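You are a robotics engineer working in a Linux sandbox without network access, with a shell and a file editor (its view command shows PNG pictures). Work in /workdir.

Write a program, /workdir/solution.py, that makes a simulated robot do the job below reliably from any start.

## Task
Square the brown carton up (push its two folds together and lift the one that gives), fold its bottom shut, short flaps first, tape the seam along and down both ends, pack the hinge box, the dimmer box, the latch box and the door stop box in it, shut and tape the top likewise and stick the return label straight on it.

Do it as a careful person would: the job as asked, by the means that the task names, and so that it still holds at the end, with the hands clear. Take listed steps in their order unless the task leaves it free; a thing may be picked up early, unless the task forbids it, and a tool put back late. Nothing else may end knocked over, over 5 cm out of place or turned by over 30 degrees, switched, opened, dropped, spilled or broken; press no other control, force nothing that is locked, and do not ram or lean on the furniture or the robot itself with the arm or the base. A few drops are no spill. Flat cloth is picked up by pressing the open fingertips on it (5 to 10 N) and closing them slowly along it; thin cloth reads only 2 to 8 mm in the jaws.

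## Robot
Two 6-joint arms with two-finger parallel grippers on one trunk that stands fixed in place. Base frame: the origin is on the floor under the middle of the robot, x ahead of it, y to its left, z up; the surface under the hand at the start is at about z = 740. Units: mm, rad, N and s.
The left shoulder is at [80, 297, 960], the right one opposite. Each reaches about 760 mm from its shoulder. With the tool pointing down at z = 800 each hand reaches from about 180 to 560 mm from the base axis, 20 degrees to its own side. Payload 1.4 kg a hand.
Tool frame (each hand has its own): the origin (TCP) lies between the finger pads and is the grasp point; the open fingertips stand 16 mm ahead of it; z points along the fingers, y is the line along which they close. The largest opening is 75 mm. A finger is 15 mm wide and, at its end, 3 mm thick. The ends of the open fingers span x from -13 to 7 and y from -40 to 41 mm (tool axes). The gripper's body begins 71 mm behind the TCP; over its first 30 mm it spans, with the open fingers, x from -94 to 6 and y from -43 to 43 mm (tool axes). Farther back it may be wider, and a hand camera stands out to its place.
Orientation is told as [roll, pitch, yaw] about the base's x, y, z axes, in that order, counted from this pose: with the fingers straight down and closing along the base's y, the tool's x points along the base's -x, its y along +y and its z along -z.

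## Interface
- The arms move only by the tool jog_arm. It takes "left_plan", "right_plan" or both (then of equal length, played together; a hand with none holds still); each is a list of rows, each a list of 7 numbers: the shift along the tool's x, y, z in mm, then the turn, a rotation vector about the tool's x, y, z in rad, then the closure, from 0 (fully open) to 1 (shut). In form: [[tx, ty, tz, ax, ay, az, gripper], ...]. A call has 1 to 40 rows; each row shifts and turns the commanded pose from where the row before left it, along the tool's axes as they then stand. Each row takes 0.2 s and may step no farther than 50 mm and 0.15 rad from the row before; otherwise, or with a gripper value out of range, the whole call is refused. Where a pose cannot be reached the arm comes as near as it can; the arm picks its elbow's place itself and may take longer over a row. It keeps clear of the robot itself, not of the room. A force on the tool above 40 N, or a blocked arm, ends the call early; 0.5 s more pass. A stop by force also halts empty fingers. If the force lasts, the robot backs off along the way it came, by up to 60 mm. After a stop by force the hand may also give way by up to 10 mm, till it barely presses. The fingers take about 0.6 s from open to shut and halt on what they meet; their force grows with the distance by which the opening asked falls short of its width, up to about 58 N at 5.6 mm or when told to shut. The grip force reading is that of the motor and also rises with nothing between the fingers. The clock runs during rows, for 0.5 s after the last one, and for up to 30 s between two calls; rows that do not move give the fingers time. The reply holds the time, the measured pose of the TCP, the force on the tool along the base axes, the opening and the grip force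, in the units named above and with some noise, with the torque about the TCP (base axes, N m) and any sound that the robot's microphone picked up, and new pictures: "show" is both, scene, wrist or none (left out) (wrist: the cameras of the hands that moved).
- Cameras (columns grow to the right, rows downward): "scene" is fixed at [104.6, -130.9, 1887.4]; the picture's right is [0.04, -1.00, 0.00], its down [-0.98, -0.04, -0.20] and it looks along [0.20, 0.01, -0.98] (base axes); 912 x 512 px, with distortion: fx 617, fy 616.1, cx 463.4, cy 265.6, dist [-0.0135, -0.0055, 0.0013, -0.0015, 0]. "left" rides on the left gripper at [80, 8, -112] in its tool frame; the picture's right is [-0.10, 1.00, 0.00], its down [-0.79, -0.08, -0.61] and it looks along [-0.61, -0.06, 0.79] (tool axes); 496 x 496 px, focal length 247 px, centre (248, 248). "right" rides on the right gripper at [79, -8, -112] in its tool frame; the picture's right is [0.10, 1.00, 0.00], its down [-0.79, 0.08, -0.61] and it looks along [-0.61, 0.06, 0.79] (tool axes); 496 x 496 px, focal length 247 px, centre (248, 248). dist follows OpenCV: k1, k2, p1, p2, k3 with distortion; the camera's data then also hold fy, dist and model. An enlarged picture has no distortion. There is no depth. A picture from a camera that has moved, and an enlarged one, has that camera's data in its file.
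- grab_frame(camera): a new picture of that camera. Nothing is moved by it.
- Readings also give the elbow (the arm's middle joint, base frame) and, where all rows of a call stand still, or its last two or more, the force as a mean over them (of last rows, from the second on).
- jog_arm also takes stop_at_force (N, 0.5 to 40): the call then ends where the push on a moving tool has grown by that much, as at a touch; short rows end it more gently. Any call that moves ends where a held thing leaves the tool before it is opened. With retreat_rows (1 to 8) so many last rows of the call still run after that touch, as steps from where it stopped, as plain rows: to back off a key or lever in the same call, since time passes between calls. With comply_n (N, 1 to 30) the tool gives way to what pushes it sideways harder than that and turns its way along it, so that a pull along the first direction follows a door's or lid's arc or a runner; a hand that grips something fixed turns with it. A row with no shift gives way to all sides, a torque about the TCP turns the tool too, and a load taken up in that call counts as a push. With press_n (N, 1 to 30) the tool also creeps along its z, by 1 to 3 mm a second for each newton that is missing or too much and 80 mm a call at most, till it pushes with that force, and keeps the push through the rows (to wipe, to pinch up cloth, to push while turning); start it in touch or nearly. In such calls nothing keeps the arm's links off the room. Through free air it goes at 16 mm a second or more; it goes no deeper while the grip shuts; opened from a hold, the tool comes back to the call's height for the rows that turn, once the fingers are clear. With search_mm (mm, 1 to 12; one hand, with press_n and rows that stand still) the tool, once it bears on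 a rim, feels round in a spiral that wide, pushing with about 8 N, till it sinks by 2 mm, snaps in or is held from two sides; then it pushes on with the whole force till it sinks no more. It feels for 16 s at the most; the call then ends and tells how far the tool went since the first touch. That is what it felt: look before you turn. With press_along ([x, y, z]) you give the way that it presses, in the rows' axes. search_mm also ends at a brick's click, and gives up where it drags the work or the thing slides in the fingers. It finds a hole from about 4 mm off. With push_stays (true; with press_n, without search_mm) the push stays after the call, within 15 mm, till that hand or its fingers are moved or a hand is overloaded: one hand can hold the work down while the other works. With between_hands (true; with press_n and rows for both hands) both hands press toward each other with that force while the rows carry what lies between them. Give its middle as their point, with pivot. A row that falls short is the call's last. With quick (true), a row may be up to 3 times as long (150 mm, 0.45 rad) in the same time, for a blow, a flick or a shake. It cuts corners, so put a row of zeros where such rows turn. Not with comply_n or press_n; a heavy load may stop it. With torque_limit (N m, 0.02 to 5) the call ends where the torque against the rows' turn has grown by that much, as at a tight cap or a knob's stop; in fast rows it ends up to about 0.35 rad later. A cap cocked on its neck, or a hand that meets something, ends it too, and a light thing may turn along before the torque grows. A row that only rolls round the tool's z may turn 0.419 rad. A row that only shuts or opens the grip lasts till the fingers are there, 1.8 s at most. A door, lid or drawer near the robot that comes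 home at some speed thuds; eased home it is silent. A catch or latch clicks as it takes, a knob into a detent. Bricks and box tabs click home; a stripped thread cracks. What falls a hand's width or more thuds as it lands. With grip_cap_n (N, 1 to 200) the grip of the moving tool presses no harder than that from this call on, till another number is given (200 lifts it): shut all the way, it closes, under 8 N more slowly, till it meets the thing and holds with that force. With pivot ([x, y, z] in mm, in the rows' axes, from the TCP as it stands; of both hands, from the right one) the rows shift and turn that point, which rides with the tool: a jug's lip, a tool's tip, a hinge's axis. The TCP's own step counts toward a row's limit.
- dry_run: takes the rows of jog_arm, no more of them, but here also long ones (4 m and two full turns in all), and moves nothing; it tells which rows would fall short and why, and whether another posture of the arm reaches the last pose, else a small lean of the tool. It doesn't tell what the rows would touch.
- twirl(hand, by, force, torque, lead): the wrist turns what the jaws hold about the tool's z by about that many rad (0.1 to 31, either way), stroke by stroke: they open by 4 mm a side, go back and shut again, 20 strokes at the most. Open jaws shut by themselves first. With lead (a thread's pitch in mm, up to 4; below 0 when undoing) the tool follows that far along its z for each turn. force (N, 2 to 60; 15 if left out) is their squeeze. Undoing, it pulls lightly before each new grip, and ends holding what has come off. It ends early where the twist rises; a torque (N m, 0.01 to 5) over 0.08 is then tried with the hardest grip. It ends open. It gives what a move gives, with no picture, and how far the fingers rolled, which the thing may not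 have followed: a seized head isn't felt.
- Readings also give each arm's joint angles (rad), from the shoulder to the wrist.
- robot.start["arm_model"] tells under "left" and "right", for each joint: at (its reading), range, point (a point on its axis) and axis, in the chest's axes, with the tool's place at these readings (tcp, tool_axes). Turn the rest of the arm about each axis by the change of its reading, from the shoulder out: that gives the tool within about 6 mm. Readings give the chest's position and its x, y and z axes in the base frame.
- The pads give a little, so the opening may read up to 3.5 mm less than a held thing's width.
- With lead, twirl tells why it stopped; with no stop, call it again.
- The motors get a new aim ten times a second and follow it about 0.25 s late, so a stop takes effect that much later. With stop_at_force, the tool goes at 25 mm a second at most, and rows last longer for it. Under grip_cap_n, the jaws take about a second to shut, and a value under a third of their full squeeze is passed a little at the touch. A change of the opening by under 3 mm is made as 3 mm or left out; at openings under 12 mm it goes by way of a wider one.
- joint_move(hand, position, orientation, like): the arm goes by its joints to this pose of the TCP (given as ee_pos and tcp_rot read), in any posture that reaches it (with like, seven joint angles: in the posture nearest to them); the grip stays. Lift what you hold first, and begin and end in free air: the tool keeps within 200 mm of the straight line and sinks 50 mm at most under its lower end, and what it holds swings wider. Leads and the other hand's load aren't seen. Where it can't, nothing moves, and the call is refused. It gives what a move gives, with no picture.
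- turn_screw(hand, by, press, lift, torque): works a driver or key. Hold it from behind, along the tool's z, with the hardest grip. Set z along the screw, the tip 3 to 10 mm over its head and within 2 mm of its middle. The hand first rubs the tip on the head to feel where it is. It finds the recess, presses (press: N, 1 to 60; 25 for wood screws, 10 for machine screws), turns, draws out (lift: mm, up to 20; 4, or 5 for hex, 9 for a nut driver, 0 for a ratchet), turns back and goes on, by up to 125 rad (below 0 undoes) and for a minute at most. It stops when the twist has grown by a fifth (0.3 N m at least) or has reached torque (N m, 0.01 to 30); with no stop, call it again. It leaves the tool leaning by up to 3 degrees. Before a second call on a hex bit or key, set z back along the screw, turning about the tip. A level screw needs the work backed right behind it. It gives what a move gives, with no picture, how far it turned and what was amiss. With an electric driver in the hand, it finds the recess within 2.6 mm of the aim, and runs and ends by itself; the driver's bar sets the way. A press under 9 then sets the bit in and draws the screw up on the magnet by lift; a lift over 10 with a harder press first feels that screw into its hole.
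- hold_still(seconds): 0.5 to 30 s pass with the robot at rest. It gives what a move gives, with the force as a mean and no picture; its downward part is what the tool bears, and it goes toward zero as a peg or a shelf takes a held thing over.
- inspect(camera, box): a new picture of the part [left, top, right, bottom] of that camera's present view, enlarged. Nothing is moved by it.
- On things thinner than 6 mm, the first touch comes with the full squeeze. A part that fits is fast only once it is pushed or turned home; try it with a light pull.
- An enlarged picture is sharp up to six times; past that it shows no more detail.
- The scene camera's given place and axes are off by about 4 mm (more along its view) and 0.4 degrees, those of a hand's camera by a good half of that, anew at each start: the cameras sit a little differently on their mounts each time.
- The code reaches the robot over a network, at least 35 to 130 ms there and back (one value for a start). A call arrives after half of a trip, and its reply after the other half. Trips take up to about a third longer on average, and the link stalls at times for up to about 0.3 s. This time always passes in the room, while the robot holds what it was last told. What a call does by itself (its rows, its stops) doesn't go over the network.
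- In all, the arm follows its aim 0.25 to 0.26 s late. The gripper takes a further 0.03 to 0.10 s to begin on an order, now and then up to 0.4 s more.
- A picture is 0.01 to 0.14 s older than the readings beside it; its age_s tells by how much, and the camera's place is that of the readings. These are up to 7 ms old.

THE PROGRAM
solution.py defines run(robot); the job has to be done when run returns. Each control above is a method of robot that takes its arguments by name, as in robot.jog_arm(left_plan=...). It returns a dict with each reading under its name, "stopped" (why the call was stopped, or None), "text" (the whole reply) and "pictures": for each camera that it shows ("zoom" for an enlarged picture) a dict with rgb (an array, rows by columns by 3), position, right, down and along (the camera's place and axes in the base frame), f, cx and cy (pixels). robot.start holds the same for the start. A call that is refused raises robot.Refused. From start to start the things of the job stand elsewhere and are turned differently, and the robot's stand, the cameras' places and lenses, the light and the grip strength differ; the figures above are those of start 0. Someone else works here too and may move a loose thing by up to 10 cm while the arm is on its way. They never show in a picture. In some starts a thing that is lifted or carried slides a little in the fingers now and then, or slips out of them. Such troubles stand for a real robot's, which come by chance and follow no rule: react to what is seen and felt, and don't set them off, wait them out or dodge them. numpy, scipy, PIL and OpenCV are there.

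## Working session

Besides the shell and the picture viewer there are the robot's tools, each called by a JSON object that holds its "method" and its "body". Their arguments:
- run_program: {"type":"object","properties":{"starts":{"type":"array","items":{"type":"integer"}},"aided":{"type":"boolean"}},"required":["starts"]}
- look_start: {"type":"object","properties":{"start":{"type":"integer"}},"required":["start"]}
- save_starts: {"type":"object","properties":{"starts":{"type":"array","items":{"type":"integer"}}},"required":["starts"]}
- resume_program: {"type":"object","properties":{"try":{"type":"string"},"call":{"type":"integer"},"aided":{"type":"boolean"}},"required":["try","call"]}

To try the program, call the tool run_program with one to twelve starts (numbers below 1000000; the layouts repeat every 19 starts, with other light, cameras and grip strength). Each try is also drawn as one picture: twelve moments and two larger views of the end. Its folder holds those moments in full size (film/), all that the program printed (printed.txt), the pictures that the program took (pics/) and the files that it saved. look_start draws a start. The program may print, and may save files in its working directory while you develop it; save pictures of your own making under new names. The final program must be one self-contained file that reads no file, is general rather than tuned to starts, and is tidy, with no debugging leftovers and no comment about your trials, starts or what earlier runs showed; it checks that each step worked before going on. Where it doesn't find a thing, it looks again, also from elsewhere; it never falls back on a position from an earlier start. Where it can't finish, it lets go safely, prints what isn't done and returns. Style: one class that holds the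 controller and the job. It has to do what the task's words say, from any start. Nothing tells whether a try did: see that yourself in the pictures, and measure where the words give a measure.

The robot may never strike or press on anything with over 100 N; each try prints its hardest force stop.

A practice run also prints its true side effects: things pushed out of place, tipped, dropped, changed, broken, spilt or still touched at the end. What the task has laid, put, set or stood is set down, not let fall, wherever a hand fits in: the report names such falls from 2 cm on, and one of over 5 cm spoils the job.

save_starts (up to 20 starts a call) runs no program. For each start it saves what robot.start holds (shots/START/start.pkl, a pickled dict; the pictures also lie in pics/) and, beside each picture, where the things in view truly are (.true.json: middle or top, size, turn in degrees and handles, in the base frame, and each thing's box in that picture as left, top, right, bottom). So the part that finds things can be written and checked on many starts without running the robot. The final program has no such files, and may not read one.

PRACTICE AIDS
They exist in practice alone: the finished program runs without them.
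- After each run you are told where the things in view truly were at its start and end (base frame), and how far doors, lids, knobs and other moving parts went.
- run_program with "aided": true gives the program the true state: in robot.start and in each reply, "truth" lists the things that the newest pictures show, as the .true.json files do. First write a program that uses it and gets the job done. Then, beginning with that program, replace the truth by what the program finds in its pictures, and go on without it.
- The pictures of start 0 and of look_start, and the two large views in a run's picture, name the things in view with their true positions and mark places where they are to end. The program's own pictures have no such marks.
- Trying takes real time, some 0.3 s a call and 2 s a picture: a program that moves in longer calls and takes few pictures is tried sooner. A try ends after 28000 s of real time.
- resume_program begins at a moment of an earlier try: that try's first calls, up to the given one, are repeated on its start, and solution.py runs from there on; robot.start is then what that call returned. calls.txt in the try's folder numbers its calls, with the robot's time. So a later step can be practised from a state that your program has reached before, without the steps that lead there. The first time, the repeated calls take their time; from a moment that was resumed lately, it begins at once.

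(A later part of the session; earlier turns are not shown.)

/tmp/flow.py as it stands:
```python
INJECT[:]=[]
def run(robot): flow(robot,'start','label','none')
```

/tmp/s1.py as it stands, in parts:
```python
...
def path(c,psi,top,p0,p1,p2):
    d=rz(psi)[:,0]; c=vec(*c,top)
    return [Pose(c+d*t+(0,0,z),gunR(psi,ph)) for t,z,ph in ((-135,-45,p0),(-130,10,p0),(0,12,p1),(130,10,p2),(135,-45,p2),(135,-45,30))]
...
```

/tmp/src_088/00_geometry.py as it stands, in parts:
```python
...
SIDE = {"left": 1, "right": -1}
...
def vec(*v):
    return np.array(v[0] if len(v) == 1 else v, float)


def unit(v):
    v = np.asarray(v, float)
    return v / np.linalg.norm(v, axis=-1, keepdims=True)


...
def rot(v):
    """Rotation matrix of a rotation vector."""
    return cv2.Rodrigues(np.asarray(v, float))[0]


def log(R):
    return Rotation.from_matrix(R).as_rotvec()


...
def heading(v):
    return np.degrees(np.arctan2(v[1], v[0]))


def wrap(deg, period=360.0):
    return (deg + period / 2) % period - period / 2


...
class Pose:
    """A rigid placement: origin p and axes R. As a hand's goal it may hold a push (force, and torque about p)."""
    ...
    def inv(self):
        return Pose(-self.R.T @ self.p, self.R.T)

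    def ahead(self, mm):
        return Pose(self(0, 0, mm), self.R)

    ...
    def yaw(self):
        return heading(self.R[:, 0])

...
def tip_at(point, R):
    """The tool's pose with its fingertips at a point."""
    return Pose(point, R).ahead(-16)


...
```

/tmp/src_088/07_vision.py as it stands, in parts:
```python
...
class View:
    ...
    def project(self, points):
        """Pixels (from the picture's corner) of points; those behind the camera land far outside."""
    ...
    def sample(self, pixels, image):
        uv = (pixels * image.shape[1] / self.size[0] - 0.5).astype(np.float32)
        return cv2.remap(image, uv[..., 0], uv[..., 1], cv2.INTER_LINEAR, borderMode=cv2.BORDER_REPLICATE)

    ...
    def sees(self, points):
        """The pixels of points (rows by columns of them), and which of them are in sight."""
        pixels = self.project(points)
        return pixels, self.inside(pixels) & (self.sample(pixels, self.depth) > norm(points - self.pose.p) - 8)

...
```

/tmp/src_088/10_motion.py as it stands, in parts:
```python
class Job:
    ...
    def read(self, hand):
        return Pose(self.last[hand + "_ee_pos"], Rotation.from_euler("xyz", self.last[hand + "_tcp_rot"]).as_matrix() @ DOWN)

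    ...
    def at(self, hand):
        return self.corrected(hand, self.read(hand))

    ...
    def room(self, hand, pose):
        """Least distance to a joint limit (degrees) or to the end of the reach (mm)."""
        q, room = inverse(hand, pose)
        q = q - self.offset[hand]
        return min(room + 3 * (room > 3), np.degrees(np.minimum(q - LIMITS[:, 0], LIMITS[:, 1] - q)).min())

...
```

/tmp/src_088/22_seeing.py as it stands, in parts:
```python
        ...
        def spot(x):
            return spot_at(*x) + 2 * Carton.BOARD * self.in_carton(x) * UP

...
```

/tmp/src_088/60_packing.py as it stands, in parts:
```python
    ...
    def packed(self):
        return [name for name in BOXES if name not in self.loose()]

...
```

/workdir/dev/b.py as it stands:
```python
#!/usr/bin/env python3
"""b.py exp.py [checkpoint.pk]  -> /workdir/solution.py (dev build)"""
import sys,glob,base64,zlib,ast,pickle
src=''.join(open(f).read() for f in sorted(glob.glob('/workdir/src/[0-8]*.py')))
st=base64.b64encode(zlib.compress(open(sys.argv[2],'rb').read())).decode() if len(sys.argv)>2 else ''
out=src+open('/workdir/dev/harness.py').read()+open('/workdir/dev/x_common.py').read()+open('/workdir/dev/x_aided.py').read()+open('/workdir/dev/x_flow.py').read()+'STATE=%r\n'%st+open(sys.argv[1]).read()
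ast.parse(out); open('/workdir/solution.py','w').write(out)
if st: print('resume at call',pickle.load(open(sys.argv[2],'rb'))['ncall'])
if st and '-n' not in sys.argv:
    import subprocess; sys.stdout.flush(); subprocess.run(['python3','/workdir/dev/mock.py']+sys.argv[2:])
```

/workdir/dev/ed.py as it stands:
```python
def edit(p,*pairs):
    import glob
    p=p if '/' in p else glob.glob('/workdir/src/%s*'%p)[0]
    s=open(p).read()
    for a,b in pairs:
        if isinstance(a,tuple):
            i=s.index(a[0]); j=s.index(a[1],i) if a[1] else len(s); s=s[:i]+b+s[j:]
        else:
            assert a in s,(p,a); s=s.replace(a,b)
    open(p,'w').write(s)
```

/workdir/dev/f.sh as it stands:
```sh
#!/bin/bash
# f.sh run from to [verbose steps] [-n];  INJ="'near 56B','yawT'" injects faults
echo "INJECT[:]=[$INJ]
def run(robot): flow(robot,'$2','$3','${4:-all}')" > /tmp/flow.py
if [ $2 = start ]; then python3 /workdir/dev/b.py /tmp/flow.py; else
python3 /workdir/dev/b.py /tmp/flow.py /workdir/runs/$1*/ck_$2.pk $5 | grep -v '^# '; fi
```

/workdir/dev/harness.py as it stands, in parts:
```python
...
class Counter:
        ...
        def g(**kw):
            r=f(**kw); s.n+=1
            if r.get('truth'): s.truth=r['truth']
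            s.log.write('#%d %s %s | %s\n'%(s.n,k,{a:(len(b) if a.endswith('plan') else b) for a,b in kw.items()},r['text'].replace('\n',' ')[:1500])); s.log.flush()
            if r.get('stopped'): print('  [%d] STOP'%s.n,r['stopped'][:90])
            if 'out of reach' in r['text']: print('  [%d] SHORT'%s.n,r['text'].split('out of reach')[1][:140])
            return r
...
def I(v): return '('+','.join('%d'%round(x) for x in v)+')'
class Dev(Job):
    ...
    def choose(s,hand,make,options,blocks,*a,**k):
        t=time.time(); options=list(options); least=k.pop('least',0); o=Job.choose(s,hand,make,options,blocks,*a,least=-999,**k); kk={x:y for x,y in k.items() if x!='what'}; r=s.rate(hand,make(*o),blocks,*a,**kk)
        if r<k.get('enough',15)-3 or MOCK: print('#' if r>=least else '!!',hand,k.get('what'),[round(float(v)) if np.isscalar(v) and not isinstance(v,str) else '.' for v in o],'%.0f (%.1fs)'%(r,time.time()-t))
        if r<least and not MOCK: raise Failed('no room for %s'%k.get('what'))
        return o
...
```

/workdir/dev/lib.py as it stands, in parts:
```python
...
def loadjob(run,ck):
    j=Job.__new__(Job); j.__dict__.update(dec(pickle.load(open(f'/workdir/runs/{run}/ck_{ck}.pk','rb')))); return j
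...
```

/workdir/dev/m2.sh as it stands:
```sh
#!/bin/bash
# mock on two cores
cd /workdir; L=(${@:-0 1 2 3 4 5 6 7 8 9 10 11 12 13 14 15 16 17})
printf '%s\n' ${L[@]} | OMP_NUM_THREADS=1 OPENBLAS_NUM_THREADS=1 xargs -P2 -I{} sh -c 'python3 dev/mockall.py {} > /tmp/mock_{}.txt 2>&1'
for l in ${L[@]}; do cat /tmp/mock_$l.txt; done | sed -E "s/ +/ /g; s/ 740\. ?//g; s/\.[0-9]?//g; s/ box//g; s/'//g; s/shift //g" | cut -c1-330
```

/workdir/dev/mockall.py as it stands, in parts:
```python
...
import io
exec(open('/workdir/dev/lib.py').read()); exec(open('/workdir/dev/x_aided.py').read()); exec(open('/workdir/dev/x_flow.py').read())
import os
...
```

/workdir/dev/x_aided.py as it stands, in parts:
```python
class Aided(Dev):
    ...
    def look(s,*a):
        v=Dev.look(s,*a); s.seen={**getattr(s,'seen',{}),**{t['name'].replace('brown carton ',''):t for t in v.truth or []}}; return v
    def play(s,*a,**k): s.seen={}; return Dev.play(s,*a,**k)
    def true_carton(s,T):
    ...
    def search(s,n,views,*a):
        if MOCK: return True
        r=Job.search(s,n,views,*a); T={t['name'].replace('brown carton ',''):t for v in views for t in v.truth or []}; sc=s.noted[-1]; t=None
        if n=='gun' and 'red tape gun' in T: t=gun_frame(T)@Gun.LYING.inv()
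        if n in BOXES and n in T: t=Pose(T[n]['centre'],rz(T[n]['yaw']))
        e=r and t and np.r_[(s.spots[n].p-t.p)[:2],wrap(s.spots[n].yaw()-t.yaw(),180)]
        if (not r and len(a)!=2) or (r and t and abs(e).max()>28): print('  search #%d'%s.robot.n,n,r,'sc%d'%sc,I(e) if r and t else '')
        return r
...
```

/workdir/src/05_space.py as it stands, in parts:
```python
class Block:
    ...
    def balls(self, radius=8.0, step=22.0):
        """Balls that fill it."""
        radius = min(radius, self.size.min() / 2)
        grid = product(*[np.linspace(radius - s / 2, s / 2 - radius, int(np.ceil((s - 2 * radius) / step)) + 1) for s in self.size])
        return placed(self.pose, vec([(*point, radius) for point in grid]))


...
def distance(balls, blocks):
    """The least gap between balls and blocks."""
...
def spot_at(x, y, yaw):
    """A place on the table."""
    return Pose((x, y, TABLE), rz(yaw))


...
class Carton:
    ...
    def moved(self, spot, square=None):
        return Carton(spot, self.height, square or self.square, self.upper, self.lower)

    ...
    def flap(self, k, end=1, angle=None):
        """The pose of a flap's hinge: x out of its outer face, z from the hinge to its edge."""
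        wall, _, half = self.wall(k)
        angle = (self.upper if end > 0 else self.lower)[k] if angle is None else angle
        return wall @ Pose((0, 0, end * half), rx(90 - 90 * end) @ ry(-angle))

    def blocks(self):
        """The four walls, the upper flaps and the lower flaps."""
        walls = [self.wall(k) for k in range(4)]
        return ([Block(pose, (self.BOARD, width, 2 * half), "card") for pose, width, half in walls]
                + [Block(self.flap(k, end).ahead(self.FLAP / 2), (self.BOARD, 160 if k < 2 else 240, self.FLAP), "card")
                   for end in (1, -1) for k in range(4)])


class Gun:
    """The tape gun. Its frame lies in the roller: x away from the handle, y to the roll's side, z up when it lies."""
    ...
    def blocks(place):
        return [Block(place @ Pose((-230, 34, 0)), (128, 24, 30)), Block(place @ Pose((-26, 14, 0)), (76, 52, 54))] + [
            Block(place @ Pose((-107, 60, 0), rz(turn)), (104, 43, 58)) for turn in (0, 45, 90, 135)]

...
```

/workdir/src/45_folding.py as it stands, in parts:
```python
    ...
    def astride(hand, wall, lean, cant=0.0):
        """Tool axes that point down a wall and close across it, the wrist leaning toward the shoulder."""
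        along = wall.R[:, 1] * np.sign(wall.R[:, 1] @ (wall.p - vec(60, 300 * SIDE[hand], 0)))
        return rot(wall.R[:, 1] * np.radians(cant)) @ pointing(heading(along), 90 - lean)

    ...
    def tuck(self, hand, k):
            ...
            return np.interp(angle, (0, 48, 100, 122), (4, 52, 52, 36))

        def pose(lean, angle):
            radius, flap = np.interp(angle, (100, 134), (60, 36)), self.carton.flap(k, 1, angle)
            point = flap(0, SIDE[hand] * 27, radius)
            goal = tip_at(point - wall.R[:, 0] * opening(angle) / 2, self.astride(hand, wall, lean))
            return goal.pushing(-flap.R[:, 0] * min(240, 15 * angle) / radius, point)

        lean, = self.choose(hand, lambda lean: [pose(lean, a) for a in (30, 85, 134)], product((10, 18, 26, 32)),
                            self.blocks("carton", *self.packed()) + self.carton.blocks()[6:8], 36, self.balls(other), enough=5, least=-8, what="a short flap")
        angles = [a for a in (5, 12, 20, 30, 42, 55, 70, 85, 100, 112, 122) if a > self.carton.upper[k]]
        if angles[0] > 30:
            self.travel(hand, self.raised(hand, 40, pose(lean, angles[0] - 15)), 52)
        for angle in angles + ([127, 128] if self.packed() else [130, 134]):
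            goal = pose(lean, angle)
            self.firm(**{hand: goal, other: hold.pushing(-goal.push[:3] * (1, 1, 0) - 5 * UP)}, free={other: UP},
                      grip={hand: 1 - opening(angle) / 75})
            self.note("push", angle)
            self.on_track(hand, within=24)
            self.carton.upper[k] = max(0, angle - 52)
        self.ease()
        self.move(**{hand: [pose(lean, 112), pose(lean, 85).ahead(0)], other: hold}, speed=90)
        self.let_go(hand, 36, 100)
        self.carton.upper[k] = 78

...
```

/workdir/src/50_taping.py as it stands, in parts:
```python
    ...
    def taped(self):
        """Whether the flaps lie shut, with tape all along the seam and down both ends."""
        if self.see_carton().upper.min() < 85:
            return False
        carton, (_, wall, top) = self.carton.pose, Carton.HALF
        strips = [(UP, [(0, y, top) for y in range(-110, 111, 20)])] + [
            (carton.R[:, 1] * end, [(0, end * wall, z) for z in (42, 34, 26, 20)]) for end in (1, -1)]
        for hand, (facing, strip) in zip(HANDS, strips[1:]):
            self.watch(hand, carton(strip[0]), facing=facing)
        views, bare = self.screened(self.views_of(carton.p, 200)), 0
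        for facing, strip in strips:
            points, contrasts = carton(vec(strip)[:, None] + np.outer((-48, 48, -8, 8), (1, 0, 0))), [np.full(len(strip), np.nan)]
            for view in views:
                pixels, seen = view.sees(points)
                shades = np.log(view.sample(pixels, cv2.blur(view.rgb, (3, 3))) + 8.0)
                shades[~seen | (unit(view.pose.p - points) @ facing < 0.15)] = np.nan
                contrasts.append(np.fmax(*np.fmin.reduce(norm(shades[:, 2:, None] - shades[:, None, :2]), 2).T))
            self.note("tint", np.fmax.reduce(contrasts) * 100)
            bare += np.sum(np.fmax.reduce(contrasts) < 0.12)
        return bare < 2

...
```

View /tmp/m.png

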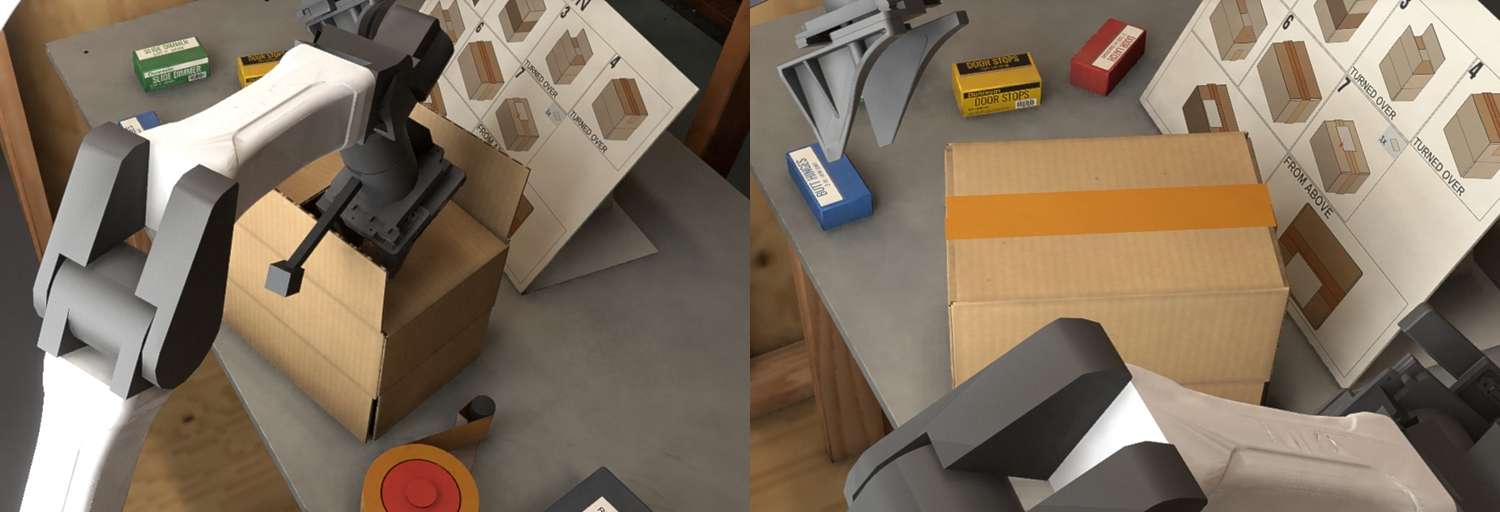

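```bash
cd /workdir && cat > dev/gunerr.py <<'EOF'
"""true pose of the gun in the true carton's frame at find_held before taping vs believed"""
exec(open('/workdir/dev/lib.py').read()); exec(open('/workdir/dev/x_aided.py').read())
import os
for run in sys.argv[1:]:
  for f in sorted(glob.glob('/workdir/runs/%s/ck_g*.pk'%run)):
    r=f.split('/')[-2]; n=int(f[-6:-3]); s=loadjob(r,'g%03d'%n)
    if s.carried['right']!='gun' or s.at('right').p[2]<900: continue
    T={}
    for k in list(range(n-8,n))+[n+1,n+2,n+3]:
        p='/workdir/runs/%s/t%03d.pk'%(r,k)
        if os.path.exists(p): T.update({t['name'].replace('brown carton ',''):t for t in pickle.load(open(p,'rb'))})
    s.flipped=s.carton.lower.min()>80
    c,bad=Aided.true_carton(s,T); g=T['red tape gun']; C=c.pose.inv()
    ce,h=C(vec(g['centre'])),C(vec(g['handles'][0])); d=h-ce
    note=[l for l in open('/workdir/runs/%s/notes.txt'%r) if l.split()[1]=='held' and n<int(l.split()[0][1:])<=n+3][0]
    x=vec([float(v) for v in note.split('[')[1].split(']')[0].split()]); hold=s.hold['right']@Pose(x[:3],rot(np.radians(x[3:])))
    G=s.carton.pose.inv()@s.at('right')@hold.inv()@Gun.LYING; bd=G(-235,26.4,0)-G(-141,44,0)
    bz=G.R[:,2]
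    rips=[int(l.split()[0][1:])-n-3 for l in open('/workdir/runs/%s/log.txt'%r) if n<int(l.split()[0][1:])<n+18 and 'rip' in l.split('heard:')[-1][:20] and 'heard:' in l]
    print(r,n,'centre err',I(ce-G(-141,44,0)),'yaw true %d believed %d'%(wrap(g['yaw']-c.spot.yaw()-90,180),wrap(heading(bz),180)),'tilt',g['tilt'],'%d'%np.degrees(np.arccos(bz[2])),'lean %d %d'%(np.degrees(np.arctan2(d[1],d[2])),np.degrees(np.arctan2(bd[1],bd[2]))),'rip',rips)
EOF
python3 dev/gunerr.py '090_start*' '088_start3[1-6]'
```

```text
090_start24 233 centre err (1,-2,-3) yaw true 16 believed 0 tilt 91 89 lean 12 13 rip [5, 8, 10]
090_start24 716 centre err (-4,-1,-3) yaw true -18 believed 0 tilt 89 87 lean 13 14 rip [5, 8, 10]
090_start28 233 centre err (-5,-6,-4) yaw true 12 believed 0 tilt 91 88 lean 14 14 rip [5, 8, 10]
090_start28 659 centre err (-7,-5,-4) yaw true -10 believed 0 tilt 89 87 lean 14 14 rip [5, 7, 10]
090_start31 255 centre err (-7,-6,0) yaw true -13 believed 0 tilt 89 87 lean 14 13 rip [5, 7, 10]
090_start31 671 centre err (-4,-6,1) yaw true -9 believed 0 tilt 89 87 lean 14 14 rip [5, 7, 9]
090_start34 252 centre err (2,0,1) yaw true -13 believed 0 tilt 89 88 lean 13 14 rip [5, 7, 10]
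090_start34 690 centre err (0,0,0) yaw true -16 believed 0 tilt 89 88 lean 13 14 rip [5, 8, 10]
090_start38 322 centre err (-2,-3,-4) yaw true -16 believed 0 tilt 89 88 lean 13 14 rip [5, 8, 10]
090_start38 751 centre err (-4,-3,-4) yaw true -16 believed 0 tilt 89 88 lean 14 14 rip [5, 8, 10]
090_start39 233 centre err (1,-6,-3) yaw true -27 believed 0 tilt 88 88 lean 13 13 rip [5, 8, 10]
090_start39 659 centre err (3,-7,-3) yaw true -25 believed 0 tilt 88 88 lean 13 13 rip [5, 8, 10]
090_start40 254 centre err (-5,-3,-4) yaw true -18 believed 0 tilt 89 86 lean 13 13 rip [5, 7, 11]
090_start40 351 centre err (-3,-4,-3) yaw true -16 believed 0 tilt 89 87 lean 14 14 rip [5, 8, 11]
090_start40 410 centre err (-4,-4,-3) yaw true -19 believed 0 tilt 89 87 lean 14 14 rip [7]
090_start41 245 centre err (0,2,3) yaw true -7 believed 0 tilt 90 86 lean 14 14 rip [5, 7, 9]
090_start41 644 centre err (-3,1,3) yaw true 3 believed 1 tilt 90 87 lean 13 14 rip [5, 7, 9]Traceback (most recent call last):
  File "/workdir/dev/gunerr.py", line 6, in <module>
    r=f.split('/')[-2]; n=int(f[-6:-3]); s=loadjob(r,'g%03d'%n)
                                           ~~~~~~~^^^^^^^^^^^^^
  File "<string>", line 8, in loadjob
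FileNotFoundError: [Errno 2] No such file or directory: '/workdir/runs/088_start31/ck_g010.pk'
```

```bash
cd /workdir && grep -n "out of reach'" dev/harness.py dev/x_common.py | cut -c1-260; python3 - <<'EOF'
import glob,numpy as np
for f in sorted(glob.glob('/workdir/runs/0[89]*/notes.txt')):
    if f<'/workdir/runs/087': continue
    L=[np.array([float(v) for v in l.split('[')[1].split(']')[0].split()]) for l in open(f) if l.split()[1]=='tint']
    o=''
    for i in range(0,len(L),3):
        o+=' '+'/'.join('-' if np.isnan(a).all() else '%d'%np.nanmin(a) for a in L[i:i+3])
    print(f.split('/')[3][2:].replace('start',''),o[:60],end=' |')
EOF
```

```text
dev/harness.py:15:            if 'out of reach' in r['text']: print('  [%d] SHORT'%s.n,r['text'].split('out of reach')[1][:140])
dev/harness.py:74:            if m<-8 and not MOCK: raise Failed('out of reach')
7_19  75/16/72 81/71/- |7_20  55/58/105 67/78/- |7_21  -/63/93 56/83/- |7_22  67/17/93 73/79/79 |7_23  92/63/11 87/87/14 |7_24  39/54/62 |7_25  74/14/20 79/80/15 |7_26  48/24/75 66/77/- |7_27  -/16/89 76/73/73 |7_28  |8_24  39/52/72 |8_28  |8_29  57/9/85 57/13/108 67/67/17 |8_31  77/0/84 75/15/82 74/2/- 73/4/- 74/2/- 76/3/- |8_32  71/59/88 79/76/87 |8_33  -/14/64 80/71/- |8_34  |8_35  -/14/79 83/71/- |8_36  79/39/73 83/83/- |8_37  |0_24  37/54/27 34/86/- |0_28  -/51/34 85/78/- |0_31  77/49/- 73/72/- |0_34  68/24/111 73/80/21 |0_38  74/49/- 74/71/- |0_39  -/51/117 83/83/- |0_40  77/2/- 77/1/- 78/2/- |0_41  74/16/85 75/72/76 |
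```

```bash
cd /workdir && sed -i "/if m<-8 and not MOCK: raise Failed('out of reach')/d" dev/harness.py && sed -n 70,76p dev/harness.py | cut -c1-200 && cat > /tmp/e.py <<'EOF'
exec(open('/workdir/dev/ed.py').read())
edit('50', ('''            for view in views:
                pixels, seen = view.sees(points)
                shades = np.log(view.sample(pixels, cv2.blur(view.rgb, (3, 3))) + 8.0)
                shades[~seen | (unit(view.pose.p - points) @ facing < 0.15)] = np.nan
''', '''            for view, error in product(views, (-5, 0, 5)):
                shades = np.log(view.sample(view.project(points + error * facing), cv2.blur(view.rgb, (3, 3))) + 8.0)
                shades[~view.sees(points)[1] | (unit(view.pose.p - points) @ facing < 0.35)] = np.nan
'''), ('np.fmax.reduce(contrasts) < 0.12)', 'np.fmax.reduce(contrasts) < 0.1)'))
edit('45', ('def pose(lean, angle):', 'def pose(angle, aside, lean):'), ('point = flap(0, SIDE[hand] * 27, radius)', 'point = flap(0, SIDE[hand] * aside, radius)'),
(('        lean, = self.choose(hand, lambda lean: [pose(lean, a)', '        angles = [a'), '''        style = self.choose(hand, lambda *o: [pose(a, *o) for a in (30, 85, 134)], product((27, 20, 13), (10, 18, 26, 32)),
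                            self.blocks("carton", *self.packed()) + self.carton.blocks()[6:8], 36, self.balls(other), enough=9, least=-8, what="a short flap")
'''), ('pose(lean, angles[0] - 15)', 'pose(angles[0] - 15, *style)'), ('goal = pose(lean, angle)', 'goal = pose(angle, *style)'),
('[pose(lean, 112), pose(lean, 85).ahead(0)]', '[pose(112, *style), pose(85, *style).ahead(0)]'))
EOF
python3 /tmp/e.py; cat dev/lib.py | cut -c1-200 | sed -n 5,16p; dev/m2.sh | grep -E '!!|rror|While' | grep -v grasp; grep -h " a short flap" /tmp/mock/*/out.txt | grep -v taking | cut -d'(' -f1 | sort | uniq -c
```

```text
    def play(s,plans,**o):
        for h,pl in plans.items():
            m=min(s.room(h,p) for p,g in pl)
            if m<0: print('  !! room',h,round(m,1),'call',s.robot.n+1)
        r=Job.play(s,plans,**o)
        with open('k.txt','a') as f:
            for h in plans: f.write(json.dumps([s.robot.n,h,list(inverse(h,s.sent[h])[0]),list(inverse(h,s.read(h))[0]),s.last[h+'_force'],s.last[h+'_ft_torque']])+'\n')
def loadtruth(run,n): return {t['name'].replace('brown carton ',''):t for t in pickle.load(open(f'/workdir/runs/{run}/t{n:03d}.pk','rb')) or []}
def viewlist(run): return sorted(int(f.split('/v')[-1][:-3]) for f in glob.glob(f'/workdir/runs/{run}/v[0-9]*.pk'))
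def loadjob(run,ck):
    j=Job.__new__(Job); j.__dict__.update(dec(pickle.load(open(f'/workdir/runs/{run}/ck_{ck}.pk','rb')))); return j
def alltruth(s):
    T={}
    for c in ('scene','left','right'):
        for t in json.load(open(f'/workdir/shots/{s%19}/pics/000_{c}.true.json'))['things']: T[t['name'].replace('brown carton ','')]=t
    return T
def poly(im,v,Pts,col=(0,255,255),closed=True,k=1):
    Pts=vec(Pts)
    if closed: Pts=np.vstack([Pts,Pts[:1]])
 !! room right -2 call 253
      1 # left a short flap [27, 10] 4 
      1 # left a short flap [27, 10] 5 
      5 # left a short flap [27, 10] 7 
     27 # left a short flap [27, 10] 8 
      2 # left a short flap [27, 18] 4 
      1 # right a short flap [27, 10] 4 
      2 # right a short flap [27, 10] 5 
      3 # right a short flap [27, 10] 6 
      3 # right a short flap [27, 10] 7 
     22 # right a short flap [27, 10] 8 
      5 # right a short flap [27, 18] 4 
```

```bash
cd /workdir && cat > /tmp/q.py <<'EOF'
exec(open('dev/lib.py').read())
s=loadjob('090_start40','stand')
for spot in (s.fold_spot,spot_at(425,5,22)):
  c=s.carton.moved(spot,90)
  for hand,k in (('right',1),('left',0)):
    wall=c.wall(k)[0]
    def pose(angle,aside,lean):
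        radius, flap = np.interp(angle, (100, 134), (60, 36)), c.flap(k, 1, angle)
        point = flap(0, SIDE[hand] * aside, radius)
        return tip_at(point - wall.R[:, 0] * np.interp(angle, (0, 48, 100, 122), (4, 52, 52, 36)) / 2, s.astride(hand, wall, lean))
    for lean in (4,10,14,18):
        print(hand,lean,[(aside,)+tuple(round(min(f(pose(a,aside,lean)) for a in (30,85,112,134))) for f in (lambda p:s.room(hand,p),lambda p:distance(s.balls(hand,p,36),c.blocks()[6:7]),lambda p:distance(s.balls(hand,p,36),c.blocks()[7:8]))) for aside in (27,20,13)])
EOF
python3 /tmp/q.py; grep "short flap" runs/090_start40/printed.txt
```

```text
right 4 [(27, -22, 20, 12), (20, -28, 13, 12), (13, -34, 6, 6)]
right 10 [(27, -7, 30, 8), (20, -10, 23, 5), (13, -11, 16, 5)]
right 14 [(27, 8, 36, 4), (20, 6, 29, 3), (13, 1, 22, 1)]
right 18 [(27, 18, 42, 4), (20, 16, 35, 0), (13, 14, 28, -1)]
left 4 [(27, -2, 20, 12), (20, -3, 13, 12), (13, -4, 6, 6)]
left 10 [(27, 5, 30, 8), (20, 5, 23, 5), (13, 4, 16, 5)]
left 14 [(27, 9, 36, 4), (20, 9, 29, 3), (13, 8, 22, 1)]
left 18 [(27, 13, 42, 4), (20, 12, 35, 0), (13, 12, 28, -1)]
right 4 [(27, -13, 20, 12), (20, -16, 13, 12), (13, -15, 6, 6)]
right 10 [(27, 6, 30, 8), (20, 5, 23, 5), (13, 1, 16, 5)]
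right 14 [(27, 14, 36, 4), (20, 13, 29, 3), (13, 12, 22, 1)]
right 18 [(27, 22, 42, 4), (20, 21, 35, 0), (13, 20, 28, -1)]
left 4 [(27, 4, 20, 12), (20, 3, 13, 12), (13, 2, 6, 6)]
left 10 [(27, 9, 30, 8), (20, 8, 23, 5), (13, 8, 16, 5)]
left 14 [(27, 12, 36, 4), (20, 11, 29, 3), (13, 11, 22, 1)]
left 18 [(27, 14, 42, 4), (20, 14, 35, 0), (13, 14, 28, -1)]
```

```bash
cd /workdir && cat > /tmp/e.py <<'EOF'
exec(open('/workdir/dev/ed.py').read())
edit('45', ('def pose(angle, aside, lean):','def pose(lean, angle):'), ('SIDE[hand] * aside, radius)', 'SIDE[hand] * (32 - 0.8 * lean), radius)'),
(('        style = self.choose(hand, lambda *o: [pose(a', '        angles = [a'), '''        lean, = self.choose(hand, lambda lean: [pose(lean, a) for a in (30, 85, 134)], product((10, 14, 18, 26)),
                            self.blocks("carton", *self.packed()) + self.carton.blocks()[6:8], 36, self.balls(other), enough=4, least=-8, what="a short flap")
'''), ('pose(angles[0] - 15, *style)','pose(lean, angles[0] - 15)'), ('goal = pose(angle, *style)','goal = pose(lean, angle)'),
('[pose(112, *style), pose(85, *style).ahead(0)]','[pose(lean, 112), pose(lean, 85).ahead(0)]'))
EOF
python3 /tmp/e.py; dev/m2.sh 2 5 9 12| grep -E '!!|rror|While' | grep -v grasp; dev/f.sh 0 start label none
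```

```text
(no output)
```

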